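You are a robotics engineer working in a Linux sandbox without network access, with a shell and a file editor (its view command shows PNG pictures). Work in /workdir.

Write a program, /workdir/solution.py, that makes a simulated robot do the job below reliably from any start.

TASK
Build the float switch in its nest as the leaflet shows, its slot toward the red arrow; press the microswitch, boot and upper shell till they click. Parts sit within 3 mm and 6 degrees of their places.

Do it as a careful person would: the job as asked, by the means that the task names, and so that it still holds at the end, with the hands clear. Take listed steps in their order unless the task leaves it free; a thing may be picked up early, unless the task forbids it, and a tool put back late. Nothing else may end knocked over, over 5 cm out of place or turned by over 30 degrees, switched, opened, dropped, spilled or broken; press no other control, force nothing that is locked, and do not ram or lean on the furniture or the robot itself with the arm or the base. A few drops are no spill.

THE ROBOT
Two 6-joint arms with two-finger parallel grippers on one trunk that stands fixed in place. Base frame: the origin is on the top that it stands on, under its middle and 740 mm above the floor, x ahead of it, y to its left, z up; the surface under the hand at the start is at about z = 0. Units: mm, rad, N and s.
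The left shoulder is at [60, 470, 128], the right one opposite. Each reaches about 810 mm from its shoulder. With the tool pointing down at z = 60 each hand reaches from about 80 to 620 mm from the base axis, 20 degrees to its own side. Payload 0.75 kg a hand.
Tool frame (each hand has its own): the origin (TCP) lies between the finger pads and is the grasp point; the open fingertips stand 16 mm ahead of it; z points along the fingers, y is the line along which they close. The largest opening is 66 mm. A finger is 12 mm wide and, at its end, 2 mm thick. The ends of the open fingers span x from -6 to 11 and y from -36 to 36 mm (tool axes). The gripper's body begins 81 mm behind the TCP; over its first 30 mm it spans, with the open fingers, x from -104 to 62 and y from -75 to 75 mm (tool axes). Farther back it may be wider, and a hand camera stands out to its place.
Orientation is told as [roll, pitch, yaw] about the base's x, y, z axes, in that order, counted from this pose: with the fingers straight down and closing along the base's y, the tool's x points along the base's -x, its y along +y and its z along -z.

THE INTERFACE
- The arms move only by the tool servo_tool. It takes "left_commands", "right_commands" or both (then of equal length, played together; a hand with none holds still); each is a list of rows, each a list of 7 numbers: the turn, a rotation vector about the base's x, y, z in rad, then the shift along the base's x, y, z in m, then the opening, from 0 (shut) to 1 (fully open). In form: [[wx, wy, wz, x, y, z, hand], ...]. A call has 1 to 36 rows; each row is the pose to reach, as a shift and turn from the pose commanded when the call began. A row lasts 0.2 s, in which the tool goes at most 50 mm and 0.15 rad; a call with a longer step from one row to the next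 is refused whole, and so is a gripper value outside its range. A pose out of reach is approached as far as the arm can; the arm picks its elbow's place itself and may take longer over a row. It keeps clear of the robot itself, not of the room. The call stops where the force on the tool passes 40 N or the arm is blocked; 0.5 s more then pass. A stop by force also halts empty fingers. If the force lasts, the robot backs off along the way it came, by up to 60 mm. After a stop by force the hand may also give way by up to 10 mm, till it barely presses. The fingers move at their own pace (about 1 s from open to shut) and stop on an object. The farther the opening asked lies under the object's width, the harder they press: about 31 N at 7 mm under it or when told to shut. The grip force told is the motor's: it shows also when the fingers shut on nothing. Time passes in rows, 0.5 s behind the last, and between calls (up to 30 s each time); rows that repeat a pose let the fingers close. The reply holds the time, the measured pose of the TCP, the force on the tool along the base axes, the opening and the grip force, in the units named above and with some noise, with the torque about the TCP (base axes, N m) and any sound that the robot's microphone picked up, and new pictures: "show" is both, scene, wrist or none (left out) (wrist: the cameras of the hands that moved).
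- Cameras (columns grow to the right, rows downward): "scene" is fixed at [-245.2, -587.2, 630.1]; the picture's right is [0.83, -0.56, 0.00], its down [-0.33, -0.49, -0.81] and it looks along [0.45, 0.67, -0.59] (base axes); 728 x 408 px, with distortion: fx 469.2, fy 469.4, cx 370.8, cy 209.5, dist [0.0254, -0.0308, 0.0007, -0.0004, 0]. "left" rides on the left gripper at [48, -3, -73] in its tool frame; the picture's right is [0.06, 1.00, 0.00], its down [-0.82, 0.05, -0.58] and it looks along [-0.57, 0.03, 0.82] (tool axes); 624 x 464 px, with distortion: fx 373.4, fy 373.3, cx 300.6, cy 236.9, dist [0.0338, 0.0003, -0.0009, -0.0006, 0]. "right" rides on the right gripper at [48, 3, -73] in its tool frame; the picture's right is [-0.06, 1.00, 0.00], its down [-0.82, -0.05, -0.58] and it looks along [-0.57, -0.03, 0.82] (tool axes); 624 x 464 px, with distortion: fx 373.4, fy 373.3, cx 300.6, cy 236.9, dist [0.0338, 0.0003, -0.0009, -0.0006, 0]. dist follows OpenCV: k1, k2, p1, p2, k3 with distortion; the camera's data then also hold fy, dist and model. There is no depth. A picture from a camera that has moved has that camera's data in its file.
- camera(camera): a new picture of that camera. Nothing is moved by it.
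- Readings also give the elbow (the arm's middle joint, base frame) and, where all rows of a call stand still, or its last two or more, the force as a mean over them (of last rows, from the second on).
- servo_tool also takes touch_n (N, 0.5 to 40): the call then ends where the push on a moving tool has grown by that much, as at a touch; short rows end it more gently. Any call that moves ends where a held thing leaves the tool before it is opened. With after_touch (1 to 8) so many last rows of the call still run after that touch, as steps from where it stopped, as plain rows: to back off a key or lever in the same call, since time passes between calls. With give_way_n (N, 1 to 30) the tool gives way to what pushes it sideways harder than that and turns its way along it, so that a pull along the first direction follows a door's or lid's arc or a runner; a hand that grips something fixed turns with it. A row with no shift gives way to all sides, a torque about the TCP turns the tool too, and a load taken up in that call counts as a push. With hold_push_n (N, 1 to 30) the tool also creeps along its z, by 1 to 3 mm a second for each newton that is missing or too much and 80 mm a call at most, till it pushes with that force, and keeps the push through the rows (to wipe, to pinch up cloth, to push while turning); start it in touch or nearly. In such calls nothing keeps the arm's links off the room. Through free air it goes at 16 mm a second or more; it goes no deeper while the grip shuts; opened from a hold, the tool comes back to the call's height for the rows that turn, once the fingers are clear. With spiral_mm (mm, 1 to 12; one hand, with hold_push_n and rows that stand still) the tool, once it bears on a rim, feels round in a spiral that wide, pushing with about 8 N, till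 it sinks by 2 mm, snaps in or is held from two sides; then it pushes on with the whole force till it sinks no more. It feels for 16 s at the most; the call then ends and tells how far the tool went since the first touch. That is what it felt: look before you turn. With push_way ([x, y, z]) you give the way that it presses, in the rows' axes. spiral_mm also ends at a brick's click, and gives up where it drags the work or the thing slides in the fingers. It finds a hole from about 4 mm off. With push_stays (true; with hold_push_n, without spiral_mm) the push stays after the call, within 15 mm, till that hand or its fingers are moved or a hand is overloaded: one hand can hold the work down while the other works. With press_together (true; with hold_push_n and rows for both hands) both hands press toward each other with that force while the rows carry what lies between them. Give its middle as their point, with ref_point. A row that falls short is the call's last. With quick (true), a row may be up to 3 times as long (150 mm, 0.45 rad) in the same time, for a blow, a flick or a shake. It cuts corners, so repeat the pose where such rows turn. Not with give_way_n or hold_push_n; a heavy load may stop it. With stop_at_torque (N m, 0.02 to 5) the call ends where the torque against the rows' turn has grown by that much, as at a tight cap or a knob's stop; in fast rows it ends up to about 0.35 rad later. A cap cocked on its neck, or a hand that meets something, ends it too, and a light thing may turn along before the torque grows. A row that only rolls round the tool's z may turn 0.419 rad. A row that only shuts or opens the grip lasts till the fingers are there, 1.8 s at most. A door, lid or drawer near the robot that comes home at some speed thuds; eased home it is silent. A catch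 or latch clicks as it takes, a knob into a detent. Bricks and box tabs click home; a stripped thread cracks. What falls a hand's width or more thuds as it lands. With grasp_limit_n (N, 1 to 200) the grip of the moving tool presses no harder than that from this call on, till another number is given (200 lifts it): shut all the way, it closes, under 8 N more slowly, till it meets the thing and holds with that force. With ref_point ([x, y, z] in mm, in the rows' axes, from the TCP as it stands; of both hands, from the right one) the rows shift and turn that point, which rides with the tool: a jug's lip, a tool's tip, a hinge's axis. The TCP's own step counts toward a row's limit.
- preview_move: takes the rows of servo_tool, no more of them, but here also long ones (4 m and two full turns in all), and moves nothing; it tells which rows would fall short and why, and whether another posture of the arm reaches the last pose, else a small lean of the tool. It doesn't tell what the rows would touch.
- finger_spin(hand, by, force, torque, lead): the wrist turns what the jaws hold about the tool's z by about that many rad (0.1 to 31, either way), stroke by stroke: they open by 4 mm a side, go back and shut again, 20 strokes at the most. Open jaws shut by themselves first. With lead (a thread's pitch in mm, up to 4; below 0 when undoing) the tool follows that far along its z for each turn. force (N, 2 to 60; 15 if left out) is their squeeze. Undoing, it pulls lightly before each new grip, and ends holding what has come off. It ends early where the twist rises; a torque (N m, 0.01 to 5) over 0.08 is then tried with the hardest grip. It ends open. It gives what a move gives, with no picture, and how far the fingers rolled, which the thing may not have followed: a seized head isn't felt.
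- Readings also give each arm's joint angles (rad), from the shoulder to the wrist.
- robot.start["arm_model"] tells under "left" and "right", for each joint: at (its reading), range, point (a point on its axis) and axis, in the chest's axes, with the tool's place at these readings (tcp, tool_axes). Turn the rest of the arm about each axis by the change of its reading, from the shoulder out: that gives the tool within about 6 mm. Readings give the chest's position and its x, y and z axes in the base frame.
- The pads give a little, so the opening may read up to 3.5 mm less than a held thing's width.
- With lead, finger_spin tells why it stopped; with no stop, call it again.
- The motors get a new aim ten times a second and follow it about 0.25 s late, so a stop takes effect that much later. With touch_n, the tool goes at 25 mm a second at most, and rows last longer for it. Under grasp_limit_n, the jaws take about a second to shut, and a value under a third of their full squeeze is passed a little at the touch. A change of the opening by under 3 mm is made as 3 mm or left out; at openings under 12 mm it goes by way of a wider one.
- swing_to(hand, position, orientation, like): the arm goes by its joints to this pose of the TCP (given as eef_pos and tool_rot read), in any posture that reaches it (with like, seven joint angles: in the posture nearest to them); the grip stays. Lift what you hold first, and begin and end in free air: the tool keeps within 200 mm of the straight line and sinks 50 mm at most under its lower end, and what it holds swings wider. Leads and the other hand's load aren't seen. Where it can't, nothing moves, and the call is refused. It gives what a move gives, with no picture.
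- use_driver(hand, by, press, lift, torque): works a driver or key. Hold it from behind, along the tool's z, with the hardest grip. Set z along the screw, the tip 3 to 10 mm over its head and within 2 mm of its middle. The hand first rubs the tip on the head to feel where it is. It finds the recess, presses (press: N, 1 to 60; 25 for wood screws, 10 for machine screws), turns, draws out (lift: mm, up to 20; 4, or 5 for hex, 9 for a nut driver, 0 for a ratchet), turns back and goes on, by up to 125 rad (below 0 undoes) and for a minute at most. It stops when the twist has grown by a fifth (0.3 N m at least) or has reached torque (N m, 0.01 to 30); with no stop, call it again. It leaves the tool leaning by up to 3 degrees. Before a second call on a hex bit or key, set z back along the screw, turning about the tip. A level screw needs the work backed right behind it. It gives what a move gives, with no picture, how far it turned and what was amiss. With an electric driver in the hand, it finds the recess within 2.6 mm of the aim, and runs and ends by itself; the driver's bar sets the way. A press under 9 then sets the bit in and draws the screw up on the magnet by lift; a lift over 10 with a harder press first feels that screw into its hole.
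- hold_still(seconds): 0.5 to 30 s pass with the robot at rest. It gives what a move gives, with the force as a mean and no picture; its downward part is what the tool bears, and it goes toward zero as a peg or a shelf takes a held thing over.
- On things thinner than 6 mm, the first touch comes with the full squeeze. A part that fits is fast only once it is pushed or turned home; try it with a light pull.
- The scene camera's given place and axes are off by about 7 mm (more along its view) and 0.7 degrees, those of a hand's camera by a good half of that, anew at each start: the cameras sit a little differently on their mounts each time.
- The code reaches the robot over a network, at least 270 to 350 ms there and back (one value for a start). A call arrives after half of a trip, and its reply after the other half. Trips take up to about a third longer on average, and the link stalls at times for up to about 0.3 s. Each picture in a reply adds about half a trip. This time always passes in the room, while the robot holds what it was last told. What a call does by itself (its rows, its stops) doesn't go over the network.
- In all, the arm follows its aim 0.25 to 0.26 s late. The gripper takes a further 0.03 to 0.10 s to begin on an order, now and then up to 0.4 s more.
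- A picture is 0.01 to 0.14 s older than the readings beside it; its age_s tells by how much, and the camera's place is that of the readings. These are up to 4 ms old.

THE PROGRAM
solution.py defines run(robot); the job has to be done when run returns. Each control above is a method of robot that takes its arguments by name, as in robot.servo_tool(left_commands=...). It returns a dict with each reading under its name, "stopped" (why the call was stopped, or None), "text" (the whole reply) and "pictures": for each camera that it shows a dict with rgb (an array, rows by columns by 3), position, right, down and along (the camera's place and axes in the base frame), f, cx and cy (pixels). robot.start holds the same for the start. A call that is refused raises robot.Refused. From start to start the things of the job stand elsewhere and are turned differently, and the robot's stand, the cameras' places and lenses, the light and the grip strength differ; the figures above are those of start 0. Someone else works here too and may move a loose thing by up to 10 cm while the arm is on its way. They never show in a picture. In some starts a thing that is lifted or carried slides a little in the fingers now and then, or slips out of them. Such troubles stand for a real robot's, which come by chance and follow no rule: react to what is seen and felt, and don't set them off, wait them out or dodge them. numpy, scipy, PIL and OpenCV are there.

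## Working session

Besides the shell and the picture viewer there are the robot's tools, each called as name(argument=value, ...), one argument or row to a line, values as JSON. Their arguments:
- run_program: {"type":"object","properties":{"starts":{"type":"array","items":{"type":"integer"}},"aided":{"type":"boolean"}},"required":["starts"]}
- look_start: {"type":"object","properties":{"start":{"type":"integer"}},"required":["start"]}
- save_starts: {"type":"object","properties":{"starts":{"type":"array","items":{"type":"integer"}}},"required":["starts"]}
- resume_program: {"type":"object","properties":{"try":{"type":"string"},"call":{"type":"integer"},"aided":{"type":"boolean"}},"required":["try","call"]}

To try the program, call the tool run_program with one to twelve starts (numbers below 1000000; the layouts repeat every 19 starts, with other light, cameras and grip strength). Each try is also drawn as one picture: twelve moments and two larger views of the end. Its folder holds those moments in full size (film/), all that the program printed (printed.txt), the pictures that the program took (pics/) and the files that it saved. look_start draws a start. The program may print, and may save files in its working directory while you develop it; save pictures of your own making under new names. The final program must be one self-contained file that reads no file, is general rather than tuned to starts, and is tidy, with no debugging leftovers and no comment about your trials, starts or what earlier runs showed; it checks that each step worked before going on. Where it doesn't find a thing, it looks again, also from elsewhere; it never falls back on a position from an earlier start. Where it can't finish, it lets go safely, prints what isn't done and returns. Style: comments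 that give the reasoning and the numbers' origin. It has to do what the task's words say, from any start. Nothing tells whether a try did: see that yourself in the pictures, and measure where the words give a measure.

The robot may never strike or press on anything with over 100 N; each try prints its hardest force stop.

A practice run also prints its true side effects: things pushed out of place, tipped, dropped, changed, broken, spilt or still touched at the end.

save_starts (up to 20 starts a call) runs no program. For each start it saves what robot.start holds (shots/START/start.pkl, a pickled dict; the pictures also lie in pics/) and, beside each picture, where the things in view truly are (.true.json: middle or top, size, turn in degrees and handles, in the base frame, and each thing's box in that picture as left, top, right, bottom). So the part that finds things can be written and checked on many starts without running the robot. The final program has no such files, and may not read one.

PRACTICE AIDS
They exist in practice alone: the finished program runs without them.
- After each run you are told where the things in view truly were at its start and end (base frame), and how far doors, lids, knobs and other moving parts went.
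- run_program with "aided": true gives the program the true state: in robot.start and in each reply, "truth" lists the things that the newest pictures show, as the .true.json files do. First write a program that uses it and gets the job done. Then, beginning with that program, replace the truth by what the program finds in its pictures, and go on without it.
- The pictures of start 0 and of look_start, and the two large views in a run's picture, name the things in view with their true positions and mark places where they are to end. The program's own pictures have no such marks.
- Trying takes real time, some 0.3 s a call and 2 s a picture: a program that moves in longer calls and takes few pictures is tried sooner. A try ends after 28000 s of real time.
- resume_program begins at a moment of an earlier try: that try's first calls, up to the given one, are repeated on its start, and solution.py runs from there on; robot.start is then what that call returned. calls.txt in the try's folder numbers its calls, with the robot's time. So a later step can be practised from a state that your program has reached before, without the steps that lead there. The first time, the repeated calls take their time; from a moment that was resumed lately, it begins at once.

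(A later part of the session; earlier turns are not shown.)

run_program(
  starts=[0],
  aided=true,
)

```text
start 0: the program ran to its end; ended at 37 s after 16 calls; force stops 0; side effects: none; picture: runs/002_start0/film.png
truly, at the start (base frame, mm): lower float shell middle [295.0, 298.0, 8.0], turned 148.0 degrees; ballast weight middle [144.0, 75.0, 12.0], turned -133.0 degrees; ball cage middle [314.0, 195.0, 11.0], turned 143.0 degrees; steel ball middle [375.0, 87.0, 10.0], turned 2.0 degrees; microswitch middle [116.0, -96.0, 6.0], turned -163.0 degrees; cable boot middle [152.0, -3.0, 11.0], turned -58.0 degrees; upper float shell middle [128.0, -251.0, 16.0], turned -153.0 degrees; float switch leaflet middle [545.0, 31.0, 133.0], turned -92.0 degrees
truly, at the end (base frame, mm): lower float shell middle [309.0, 235.0, 8.0], turned 151.0 degrees; ballast weight middle [144.0, 75.0, 12.0], turned -133.0 degrees; ball cage middle [311.0, 185.0, 11.0], turned 151.0 degrees; microswitch middle [116.0, -96.0, 6.0], turned -163.0 degrees; cable boot middle [152.0, -3.0, 11.0], turned -58.0 degrees; upper float shell middle [128.0, -251.0, 16.0], turned -153.0 degrees; float switch leaflet middle [545.0, 31.0, 133.0], turned -92.0 degrees
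[-0.004, -0.349, -0.005] F [-8.7, 20.3, -11.4] None
clock: 4.5
left_eef_pos: [329.1, 42.2, 270.2]
left_tool_rot: [-0.004, -0.349, -0.005]
left_force: [-8.7, 20.3, -11.4]
left_mean force: [-7.75, 17.15, -10.46]
left_torque: [-0.32, -0.09, -0.13]
left_opening: 65.9
left_grip_force: 0.0
left_joint angles: [1.131, 0.45, 0.0, 0.831, -0.314, 1.695, 1.059]
left_elbow: [138.1, 303.0, 372.0]
right_eef_pos: [252.4, -297.2, 264.4]
right_tool_rot: [0.007, -0.002, 0.002]
right_force: [6.3, 7.1, 4.6]
right_mean force: [6.45, 7.27, 4.07]
right_torque: [0.18, -0.31, -0.04]
right_opening: 65.9
right_grip_force: 0.0
right_joint angles: [0.728, -0.33, 0.0, 1.791, 0.005, 1.676, 0.726]
right_elbow: [30.0, -496.9, 431.0]
left joints allow a turn about the tool's z of: [4.014, -1.92]
chest position: [0.0, 0.1, 127.9]
chest axes: [[1.0, 0.0, 0.0], [0.0, 1.0, 0.0], [0.0, 0.0, 1.0]]
left cmd [470. 170. 235.] [ 0.   -0.35  0.  ] got [471.3, 166.9, 223.9] [0.014, -0.334, -0.009] F [12.5, -12.9, 7.1] None
left cmd [420. 170. 160.] [ 0.   -0.35  0.  ] got [419.6, 170.4, 149.1] [0.018, -0.331, -0.01] F [11.8, -10.8, 1.6] None
left cmd [470.  40. 235.] [ 0.   -0.35  0.  ] got [465.0, 54.6, 225.7] [-0.002, -0.351, -0.003] F [-7.0, 9.5, -3.8] None
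left cmd [420.  40. 160.] [ 0.   -0.35  0.  ] got [414.6, 55.0, 132.6] [0.03, -0.33, -0.016] F [13.3, -18.9, 2.1] None
left cmd [470. -80. 235.] [ 0.   -0.35  0.  ] got [435.1, 6.4, 181.2] [-0.002, -0.351, -0.002] F [-7.6, 12.4, -3.2] None
left cmd [420. -80. 160.] [ 0.   -0.35  0.  ] got [383.4, 7.2, 87.5] [0.035, -0.335, -0.017] F [12.2, -21.0, 0.5] None
left cmd [300.  40. 250.] [ 0.   -0.35  0.  ] got [265.4, 121.9, 191.6] [0.016, -0.349, -0.012] F [6.8, -12.3, 2.1] None
left cmd [260.  40. 120.] [0.  0.3 0. ] got [222.9, 125.3, 75.3] [-0.01, 0.286, 0.0] F [0.4, -1.7, 4.7] None
left cmd [270. 298.  70.] [0.  0.3 0. ] got [232.1, 382.6, 21.5] [-0.007, 0.309, 0.004] F [9.6, -4.6, -3.6] None
left cmd [290. 195.  60.] [0.  0.3 0. ] got [253.1, 282.1, 18.5] [-0.025, 0.283, -0.012] F [-8.0, 11.2, 15.5] None
left cmd [130.  50.  70.] [0.  0.3 0. ] got [93.1, 141.4, 21.1] [0.002, 0.29, 0.002] F [-1.6, 10.4, 2.2] None
left cmd [250. 300. 260.] [0. 0. 0.] got [213.6, 384.7, 207.7] [0.0, 0.01, 0.004] F [0.9, -1.8, -7.8] None
right cmd [ 110. -250.   80.] [0.  0.3 0. ] got [110.6, -251.0, 92.3] [0.019, 0.284, -0.002] F [1.7, 1.8, 5.6] None
right cmd [110. -90.  60.] [0.  0.3 0. ] got [110.7, -94.5, 67.3] [0.009, 0.283, -0.005] F [-1.9, -13.0, -0.9] None
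```

```bash
cd /workdir; ls -R runs | head -70; cat runs/002_start0/calls.txt | cut -c1-300; head -3 runs/002_start0/printed.txt
```

```text
runs:
002_start0

runs/002_start0:
calls.txt
film
film.png
pics
printed.txt
solution.py

runs/002_start0/film:
00_0s.png
01_7s.png
02_7s.png
03_13s.png
04_13s.png
05_19s.png
06_19s.png
07_24s.png
08_24s.png
09_32s.png
10_32s.png
11_37s.png

runs/002_start0/pics:
000_left.json
000_left.png
000_right.json
000_right.png
000_scene.json
000_scene.png
002_left.json
002_left.png
003_left.json
003_left.png
005_left.json
005_left.png
006_left.json
006_left.png
007_left.json
007_left.png
009_left.json
009_left.png
010_left.json
010_left.png
013_left.json
013_left.png
014_left.json
014_left.png
016_left.json
016_left.png
017_left.json
017_left.png
020_right.json
020_right.png
021_right.json
021_right.png
1 2.5 s servo_tool
2 4.5 s servo_tool
3 7.0 s servo_tool
4 9.1 s servo_tool
5 11.0 s servo_tool
6 13.1 s servo_tool
7 14.7 s servo_tool
8 16.8 s servo_tool
9 19.2 s servo_tool
10 21.4 s servo_tool
11 24.3 s servo_tool
12 26.4 s servo_tool
13 29.0 s servo_tool
14 32.2 s servo_tool
15 34.6 s servo_tool
16 37.0 s servo_tool
right cmd [ 250. -300.  260.] [0. 0. 0.] got [252.7, -296.8, 264.6] [0.009, -0.002, 0.002] F [8.1, 8.1, 5.2] None
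left cmd [330.  40. 270.] [ 0.   -0.35  0.  ] got [329.1, 42.2, 270.2] [-0.004, -0.349, -0.005] F [-8.7, 20.3, -11.4] None
clock: 4.5
```

View /workdir/runs/002_start0/film.png

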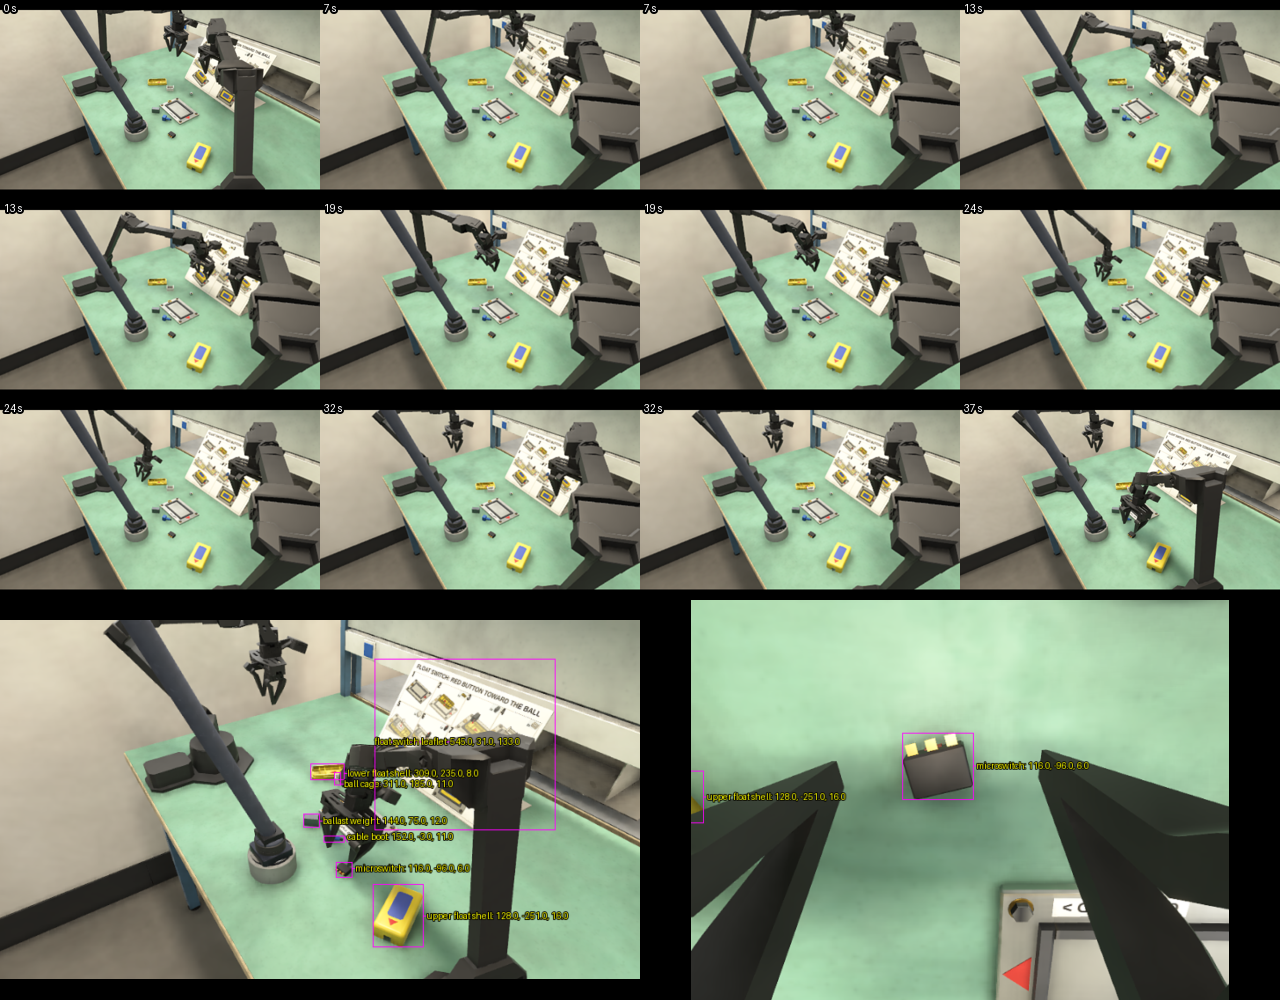

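```bash
cd /workdir; python3 -c "
import cv2, numpy as np
g=[cv2.imread(f'runs/002_start0/pics/{n}_left.png')[::-1,::-1] for n in ('002','003','005','006','007','009')]
cv2.imwrite('tmp/a.png',np.vstack([np.hstack(g[j:j+3]) for j in (0,3)]))
"
```

```text
(no output)
```

View /workdir/tmp/a.png

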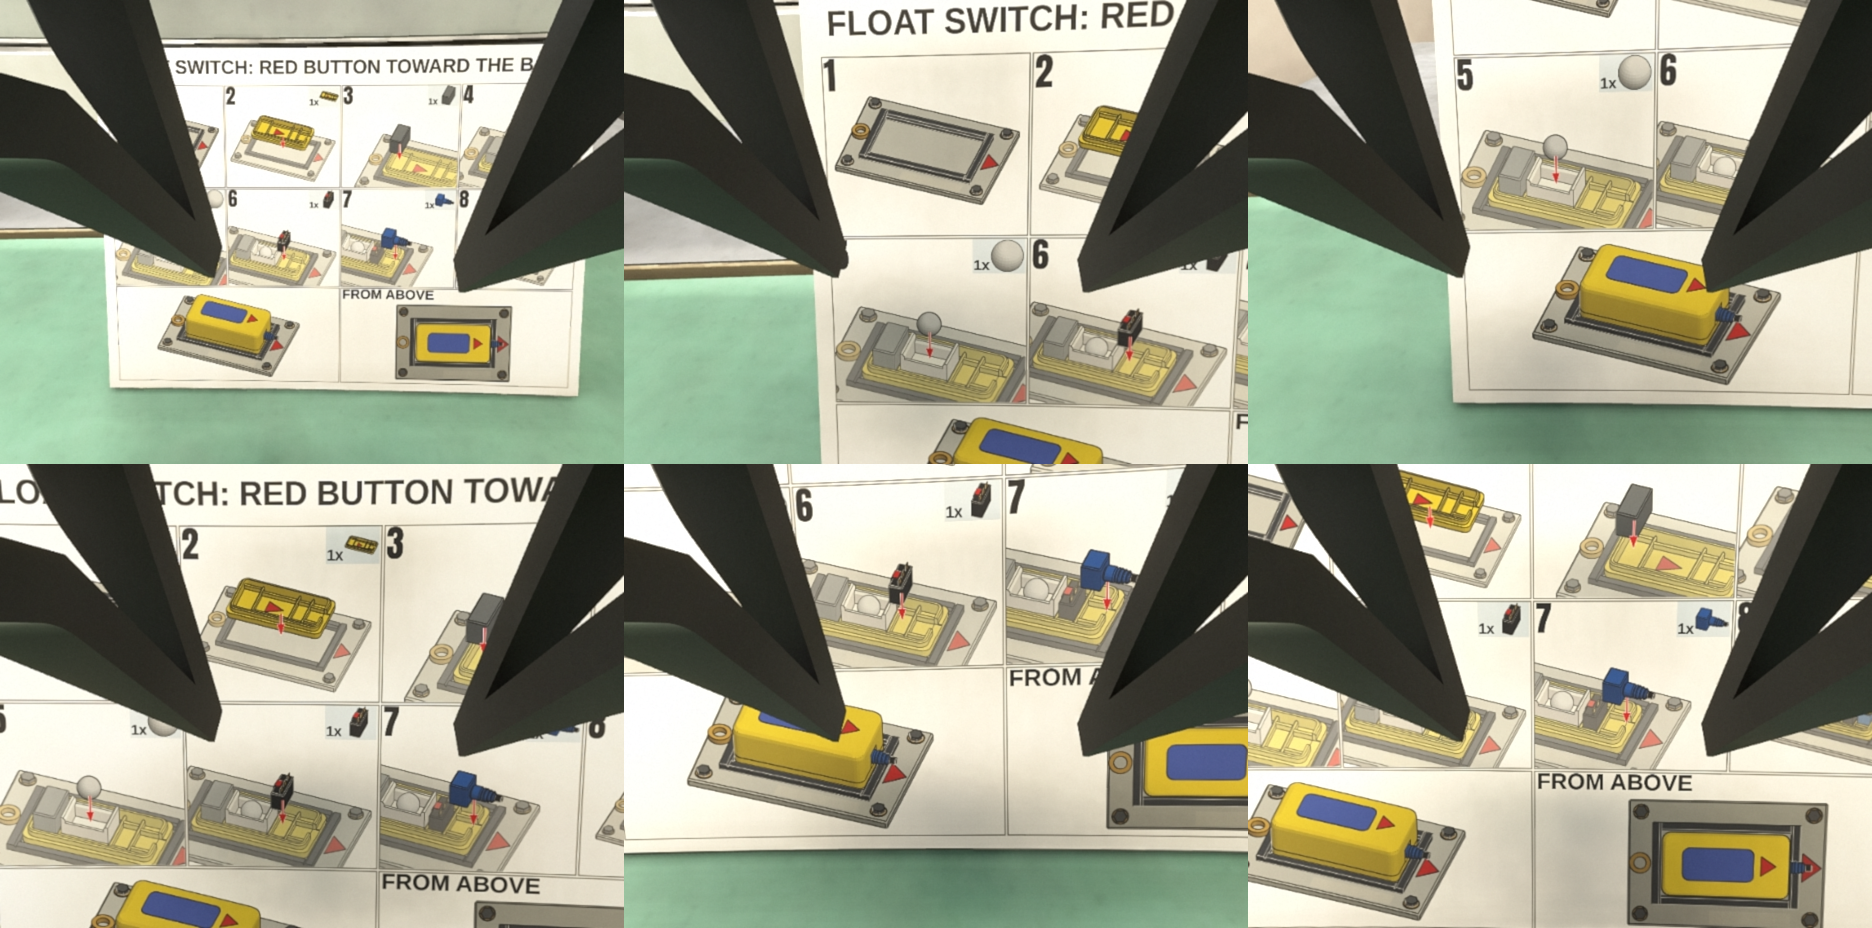

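```bash
cd /workdir; python3 -c "
import cv2, numpy as np
a=cv2.imread('runs/002_start0/pics/007_left.png')[::-1,::-1]
b=cv2.imread('runs/002_start0/pics/006_left.png')[::-1,::-1]
u=cv2.resize(a[10:210,170:520],None,fx=4,fy=4,interpolation=cv2.INTER_CUBIC)
v=cv2.resize(b[240:410,170:520],None,fx=4,fy=4,interpolation=cv2.INTER_CUBIC)
cv2.imwrite('tmp/a.png',np.vstack([u,v]))
"
```

```text
(no output)
```

View /workdir/tmp/a.png

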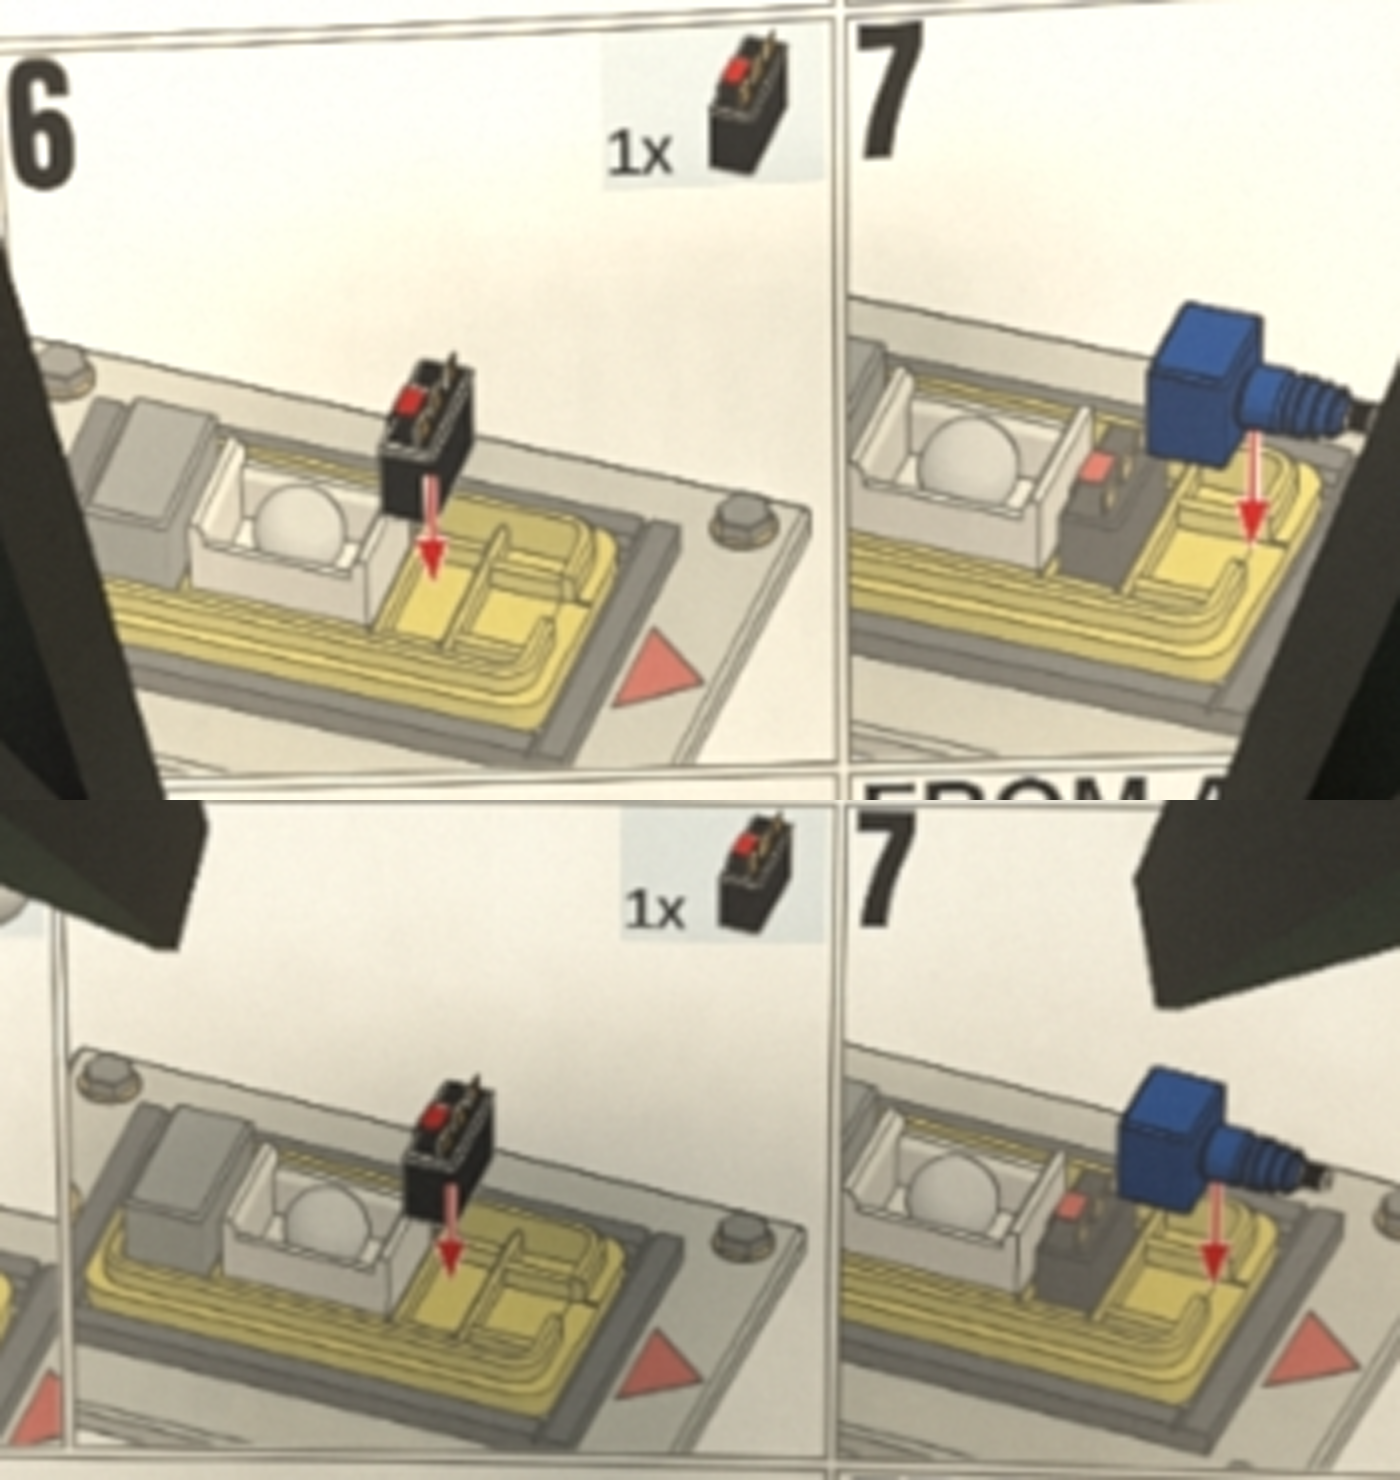

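```bash
cd /workdir; cat > lib0.py <<'EOF'
import numpy as np, cv2, pickle
from scipy.spatial.transform import Rotation as Rot
R0=np.diag([-1.,1,-1])
def rpy2R(r): return Rot.from_euler('xyz',r).as_matrix()@R0
def R2rpy(R): return Rot.from_matrix(R@R0.T).as_euler('xyz')
def yp(yaw,pitch): return rpy2R([0,np.radians(pitch),np.radians(yaw)])
LOG=[]
def save(): pickle.dump(LOG,open('log.pkl','wb'))
class Arm:
    def __init__(s,robot,h):
        s.r=robot; s.h=h; s.g=1.0; s.take(robot.start)
    def take(s,o):
        s.last=o; s.p=np.array(o[s.h+'_eef_pos'],float); s.R=rpy2R(o[s.h+'_tool_rot'])
    def rel(s,d,w=(0,0,0),g=None,show='none',step=40,hold=1,tag='',**kw):
        d=np.array(d,float); w=np.array(w,float); g=s.g if g is None else g
        n=max(1,int(np.ceil(max(np.linalg.norm(d)/step,np.linalg.norm(w)/0.13))))
        rows=[list(w*k/n)+list(d*k/n/1000)+[g] for k in range(1,n+1)]
        rows+=[rows[-1]]*hold
        return s.rows(rows,show,tag,**kw)
    def rows(s,rows,show='none',tag='',**kw):
        o=s.r.servo_tool(**{s.h+'_commands':rows},show=show,**kw)
        s.g=rows[-1][6]; s.take(o); LOG.append(dict(h=s.h,rows=rows,kw=kw,tag=tag,o=o))
        return o
    def go(s,p=None,R=None,**kw):
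        p=s.p if p is None else np.array(p,float); R=s.R if R is None else R
        o=s.rel(p-s.p,Rot.from_matrix(R@s.R.T).as_rotvec(),**kw)
        print(s.h[0],kw.get('tag',''),'err',(s.p-p).round(1),np.degrees(Rot.from_matrix(s.R@R.T).as_rotvec()).round(1),'F',o[s.h+'_force'],o['stopped'])
        return o
    def view(s,pt,yaw,pitch,dist,tag=''):
        R=yp(yaw,pitch); ray=np.array([-0.42,0,0.907])
        p=np.array(pt)-R@(np.array([48,0,-73])+dist*ray)
        s.go(p,R,show='wrist',tag=tag,hold=2)
EOF
cat lib0.py > solution.py; cat >> solution.py <<'EOF'
def run(robot):
    L=Arm(robot,'left'); Rr=Arm(robot,'right')
    Rr.go([250,-330,230],yp(0,0))
    L.go([250,250,200],yp(0,0))
    for yaw,pitch,d in ((-32,25,190),(-32,25,150),(58,25,150),(58,0,150),(-32,0,160),(-122,0,150),(-77,-10,150),(148,5,160)):
        if yaw==148: L.view([295,298,8],0,0,170,'lower')
        L.view([295,298,8],yaw if yaw!=148 else 100,pitch,d,'lower')
    L.go([280,250,100],yp(0,0))
    for yaw,pitch,d in ((-37,25,130),(-37,0,130),(8,-15,135),(-127,0,130)):
        L.view([314,195,11],yaw,pitch,d,'cage')
    L.go([250,100,120],yp(-45,0))
    for yaw,pitch,d in ((0,25,230),(0,25,160),(-90,25,200),(-90,-10,180),(0,-10,180)):
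        L.view([255,20,8],yaw,pitch,d,'nest')
    for yaw,pitch,d in ((-43,25,130),(-88,-10,135)):
        L.view([144,75,12],yaw,pitch,d,'weight')
    L.go([250,330,230],yp(0,0))
    Rr.go([200,-100,150],yp(45,0))
    for yaw,pitch,d in ((32,25,130),(32,-10,135),(122,0,135),(77,-10,135)):
        Rr.view([152,-3,11],yaw,pitch,d,'boot')
    for yaw,pitch,d in ((17,25,125),(17,-20,130),(62,-20,130),(107,-20,130),(152,-20,130),(197,-20,130)):
        Rr.view([116,-96,6],yaw,pitch,d,'switch')
    for yaw,pitch,d in ((117,25,170),(117,-10,170),(27,-15,190),(72,-15,170)):
        Rr.view([128,-251,16],yaw,pitch,d,'upper')
    save()
EOF
```

```text
(no output)
```

run_program(
  starts=[0],
  aided=true,
)

```text
start 0: the program ran to its end; ended at 110 s after 40 calls; force stops 0; side effects: none; picture: runs/003_start0/film.png
truly, at the start (base frame, mm): lower float shell middle [295.0, 298.0, 8.0], turned 148.0 degrees; ballast weight middle [144.0, 75.0, 12.0], turned -133.0 degrees; ball cage middle [314.0, 195.0, 11.0], turned 143.0 degrees; steel ball middle [375.0, 87.0, 10.0], turned 2.0 degrees; microswitch middle [116.0, -96.0, 6.0], turned -163.0 degrees; cable boot middle [152.0, -3.0, 11.0], turned -58.0 degrees; upper float shell middle [128.0, -251.0, 16.0], turned -153.0 degrees; float switch leaflet middle [545.0, 31.0, 133.0], turned -92.0 degrees
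truly, at the end (base frame, mm): lower float shell middle [295.0, 298.0, 8.0], turned 148.0 degrees; ballast weight middle [144.0, 75.0, 12.0], turned -133.0 degrees; ball cage middle [314.0, 195.0, 11.0], turned 143.0 degrees; steel ball middle [375.0, 87.0, 10.0], turned 2.0 degrees; microswitch middle [116.0, -96.0, 6.0], turned -163.0 degrees; cable boot middle [152.0, -3.0, 11.0], turned -58.0 degrees; upper float shell middle [128.0, -251.0, 16.0], turned -153.0 degrees; float switch leaflet middle [545.0, 31.0, 133.0], turned -92.0 degrees
.8, -2.0] None
l lower err [-1.9  3.4 -2.6] [0.5 0.4 0.3] F [2.5, -0.1, -6.6] None
l lower err [ 2.3 -4.3  2.9] [-0.9  2.3 -0.2] F [6.5, -4.7, -3.0] None
l lower err [-3.2  2.5  4.8] [-0.8  1.6  0.2] F [-7.3, 4.1, 0.7] None
l lower err [ 2.6 -1.4 -4.1] [ 0.9  0.6 -0.6] F [9.4, -5.5, -2.1] None
l lower err [-0.4  2.5  3.9] [ 1.6 -0.5  0. ] F [-7.0, 6.9, -3.8] None
l lower err [-2.1 -0.3 -0.6] [ 1.3  0.5 -0.4] F [-8.1, 5.4, -0.5] None
l  err [ 1.6 -0.1  0.4] [-0.4  1.6  1.2] F [-7.9, 7.7, -3.2] None
l cage err [ 0.8  0.4 -1.8] [-0.3  0.2  0.2] F [-10.5, 10.9, -1.3] None
l cage err [ 0.7 -0.1 -7.4] [ 1.2  1.2 -0.5] F [9.9, -9.7, -1.8] None
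l cage err [ 0.8 -2.   0.9] [ 1.6 -1.1 -0.2] F [7.7, -9.6, -3.4] None
l cage err [-2.8  1.2  7.4] [0.5 2.2 0.5] F [-8.3, 7.2, -0.6] None
l  err [ 3.   0.6 -0.9] [ 1.1 -0.2  0.1] F [-6.6, 12.7, -2.6] None
l nest err [-1.1 -1.8 -1.6] [ 0.5 -0.7 -0.4] F [-13.4, 19.4, -7.0] None
l nest err [ 0.2 -0.1  4. ] [-0.2 -0.1  0.5] F [2.1, -5.2, 5.2] None
l nest err [  6.2   7.1 -24. ] [ 1.1  0.8 35.1] F [5.8, -11.5, 3.0] None
l nest err [-2.4  0.7 -6.3] [ 0.8  0.9 -0.5] F [6.5, -13.6, -1.4] None
l nest err [ 2.2  1.2 12.4] [ 1.7 -2.  -0.2] F [-2.5, 16.2, -2.9] None
l weight err [-1.5 -0.   1.1] [0.3 0.1 0.8] F [-5.2, 14.0, -0.2] None
l weight err [ 1.2 -0.5 -8.5] [ 1.8  1.  -0.3] F [3.1, -12.9, -1.8] None
l  err [-0.1 -3.7  4.7] [ 1.3 -0.8 -0.8] F [0.5, -1.4, -7.5] None
r  err [-4.  -8.3 -0.1] [-0.1  0.5 -0.5] F [-3.6, -10.9, -1.8] None
r boot err [ 3.2  1.  -0.3] [ 0.3 -0.6 -0. ] F [-6.0, -20.4, -1.6] None
r boot err [ 12.7   9.  -17.3] [-11.6  15.7   0.2] F [6.1, 19.2, -1.6] None
r boot err [ -5.7   6.8 -18.9] [-10.1   0.8 -88.3] F [5.4, 17.8, -0.5] None
r boot err [  2.1  15.8 -16.1] [-16.5  10.1 -42.6] F [4.6, 15.6, -1.7] None
r switch err [-0.4  1.4  5.6] [ 0.3 -0.8  0.4] F [4.1, 12.4, -3.0] None
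r switch err [22.9  7.4  4.2] [-8.8 29.1  0.1] F [4.5, 13.7, -2.8] None
r switch err [12.3 20.2  4.6] [-19.6  23.8 -43.6] F [3.8, 14.1, -2.4] None
r switch err [-4.2 21.6  4.6] [-29.3  15.6 -87.4] F [4.1, 12.2, -1.5] None
r switch err [-2.7 -1.4  9. ] [-1.7  1.9  1.3] F [-5.1, -10.2, -1.3] None
r switch err [2.9 0.6 0.6] [-0.2  1.1 -0.6] F [-1.9, -9.1, 0.7] None
r upper err [ 10.3  85.5 -36.2] [ 9.7 25.5 41.7] F [3.3, 11.6, -3.3] None
r upper err [-2.   0.2  7.7] [-0.2 -0.9  0.2] F [4.2, 9.3, 0.8] None
r upper err [36.4 -3.6 -1.5] [-4.1  0.3 48.8] F [4.8, 8.4, 2.6] None
r upper err [-0.5 -0.6  0.2] [ 0.1 -0.1 -0. ] F [3.6, 9.0, 3.2] None
```

```bash
cd /workdir; ls runs/003_start0 ; ls -la runs/003_start0/*.pkl; cat > mont.py <<'EOF'
import cv2, numpy as np
def mont(ims,cols,path,scale=1.0):
    ims=[cv2.resize(i,None,fx=scale,fy=scale,interpolation=cv2.INTER_CUBIC if scale>1 else cv2.INTER_AREA) if scale!=1 else i for i in ims]
    h=max(i.shape[0] for i in ims); w=max(i.shape[1] for i in ims)
    rows=(len(ims)+cols-1)//cols
    out=np.zeros((h*rows,w*cols,3),np.uint8)
    for k,i in enumerate(ims): out[k//cols*h:k//cols*h+i.shape[0],k%cols*w:k%cols*w+i.shape[1]]=i
    cv2.imwrite(path,out[:,:,::-1])
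EOF
python3 -c "
import pickle
from mont import *
L=pickle.load(open('runs/003_start0/log.pkl','rb'))
for i,l in enumerate(L):
    t=l['o']['text'].split('\n')
    ex=[x for x in t if not x.split(':')[0].startswith(('left_','right_','chest','clock')) and 'joints allow' not in x]
    print(i,l['tag'],ex if ex and i in (18,25,26,29,34,36) else '')
ims=[list(l['o']['pictures'].values())[0]['rgb'][:330,60:560] for l in L if l['tag']=='lower']
mont(ims[:9],3,'tmp/a.png',1.3)
print(L[3]['o']['truth'])
"
```

```text
calls.txt
film
film.png
log.pkl
pics
printed.txt
solution.py
-rw-r--r-- 1 agent agent 29722322 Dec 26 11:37 runs/003_start0/log.pkl
0  
1  
2 lower 
3 lower 
4 lower 
5 lower 
6 lower 
7 lower 
8 lower 
9 lower 
10 lower 
11  
12 cage 
13 cage 
14 cage 
15 cage 
16  
17 nest 
18 nest 
19 nest 
20 nest 
21 nest 
22 weight 
23 weight 
24  
25  
26 boot 
27 boot 
28 boot 
29 boot ["right hand out of reach, approached as far as the arm can: row 1 (row 1: the arm would meet the robot's body; short by 3.0 mm and 0.105 rad)"]
30 switch 
31 switch 
32 switch 
33 switch 
34 switch 
35 switch 
36 upper ["right hand out of reach, approached as far as the arm can: row 7 (row 7: the arm would meet the robot's body; short by 14.0 mm and 0.14 rad)"]
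37 upper 
38 upper 
39 upper 
[{'name': 'lower float shell', 'centre': [295.0, 298.0, 8.0], 'size': [110.0, 58.0, 15.0], 'yaw': 148.0, 'tilt': 0, 'foot_top_z': [0.0, 15.0]}, {'name': 'ballast weight', 'centre': [144.0, 75.0, 12.0], 'size': [18.0, 36.0, 24.0], 'yaw': -133.0, 'tilt': 0, 'foot_top_z': [0.0, 24.0]}, {'name': 'ball cage', 'centre': [314.0, 195.0, 11.0], 'size': [39.0, 28.0, 22.0], 'yaw': 143.0, 'tilt': 0, 'foot_top_z': [0.0, 22.0]}, {'name': 'steel ball', 'centre': [375.0, 87.0, 10.0], 'size': [19.0, 19.0, 19.0], 'yaw': 2.0, 'tilt': 0, 'foot_top_z': [0.0, 19.0]}, {'name': 'microswitch', 'centre': [116.0, -96.0, 6.0], 'size': [12.0, 28.0, 20.0], 'yaw': -163.0, 'tilt': 90, 'foot_top_z': [0.0, 12.0]}, {'name': 'cable boot', 'centre': [152.0, -3.0, 11.0], 'size': [36.0, 20.0, 22.0], 'yaw': -58.0, 'tilt': 0, 'foot_top_z': [0.0, 22.0]}, {'name': 'upper float shell', 'centre': [128.0, -251.0, 16.0], 'size': [110.0, 58.0, 31.0], 'yaw': -153.0, 'tilt': 0, 'foot_top_z': [0.0, 31.0]}, {'name': 'float switch leaflet', 'centre': [545.0, 31.0, 133.0], 'size': [420.0, 193.0, 265.0], 'yaw': -92.0, 'tilt': 0, 'foot_top_z': [0.0, 265.0]}]
```

View /workdir/tmp/a.png

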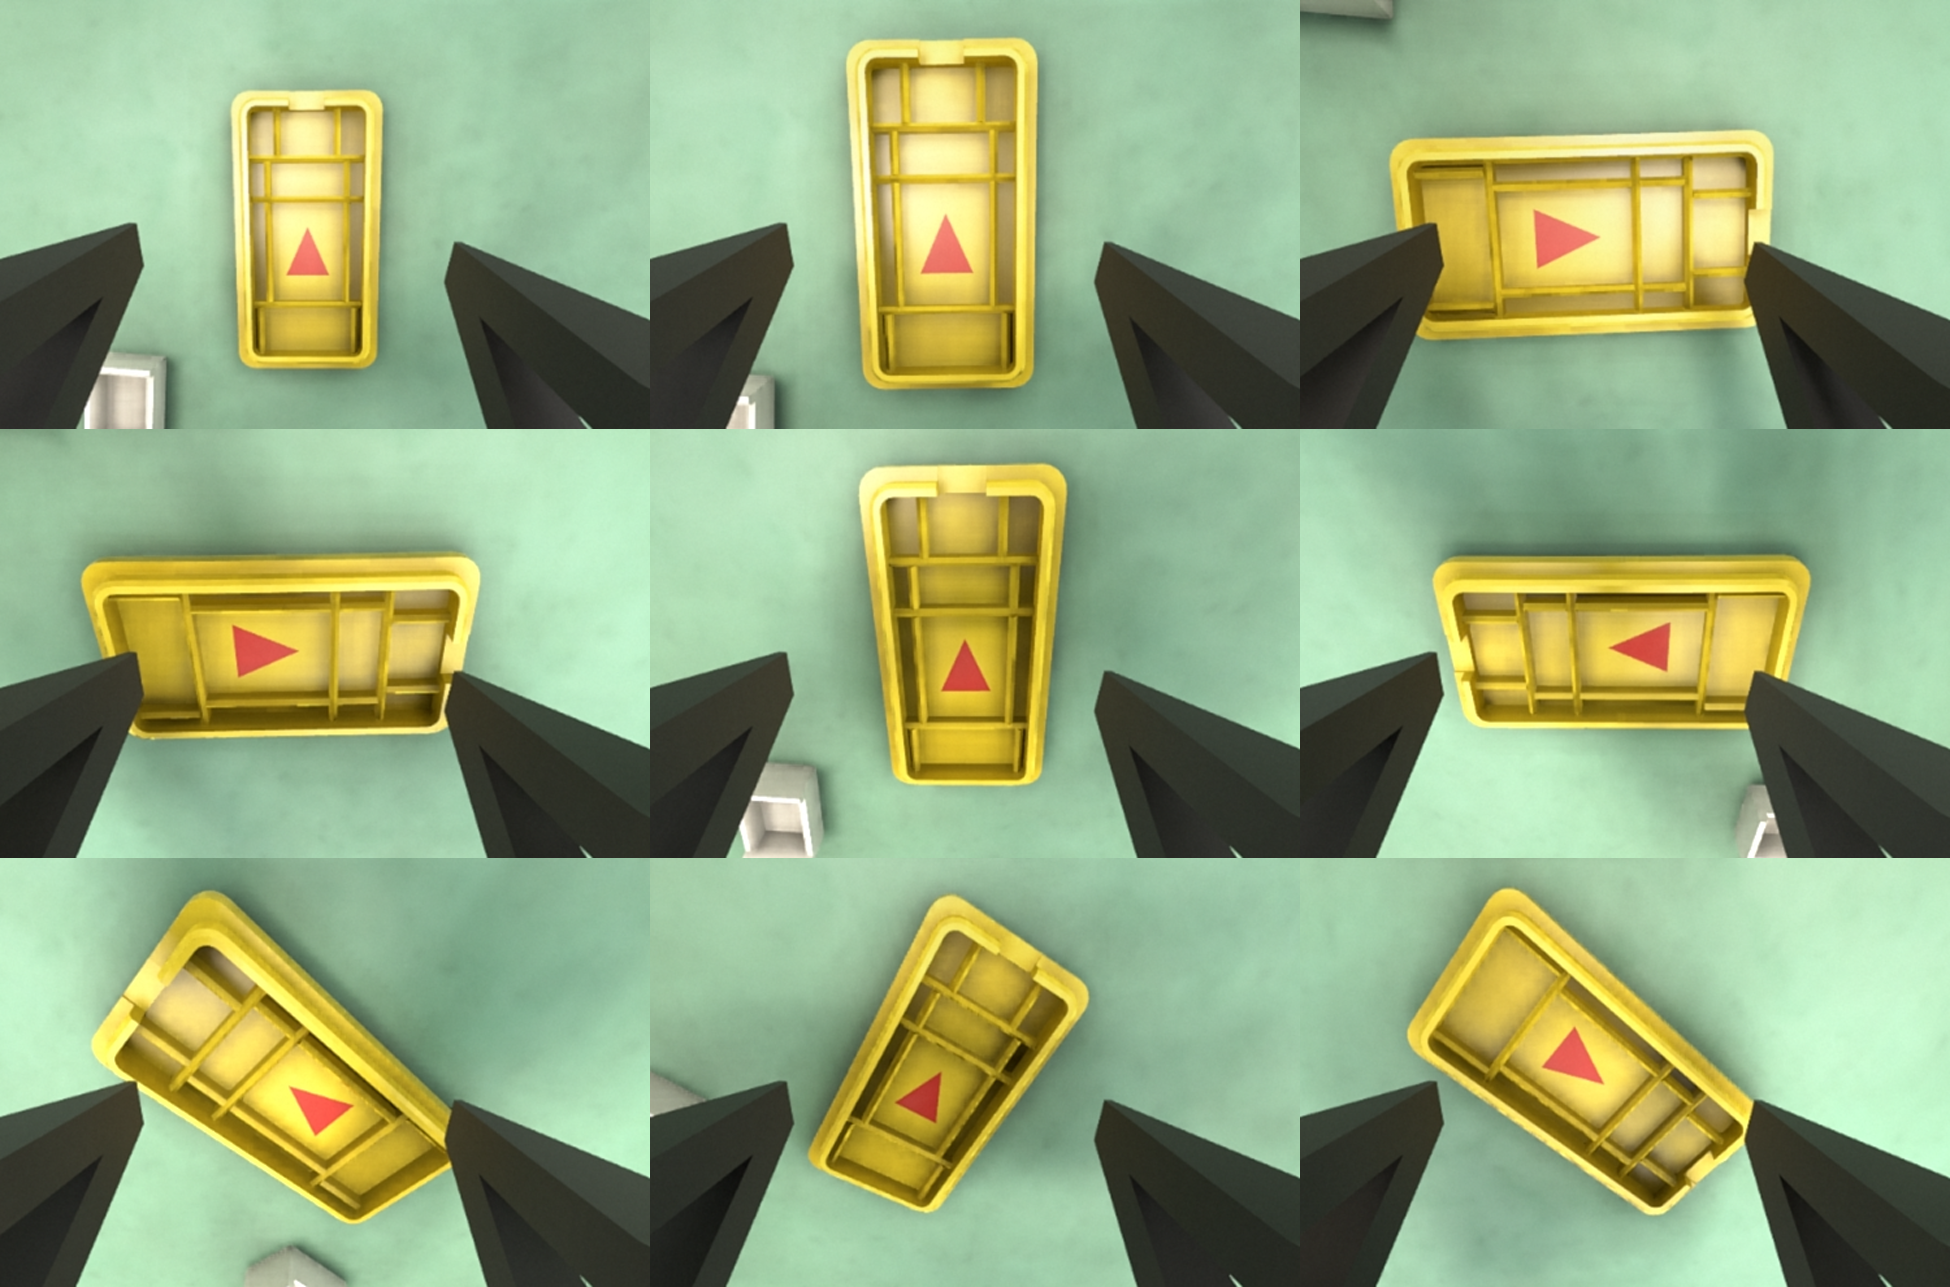

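```bash
cd /workdir; python3 -c "
import pickle
from mont import *
L=pickle.load(open('runs/003_start0/log.pkl','rb'))
im=lambda i:list(L[i]['o']['pictures'].values())[0]['rgb']
ims=[im(i)[60:260,200:420] for i in (12,13,14,15,22,23,26,27,28,29,30,31,32,33,34,35)]
mont(ims,4,'tmp/a.png',2)
ims=[im(i)[:400] for i in (17,18,19,20,21,36,37,38,39)]
mont(ims,3,'tmp/b.png',1)
"
```

```text
(no output)
```

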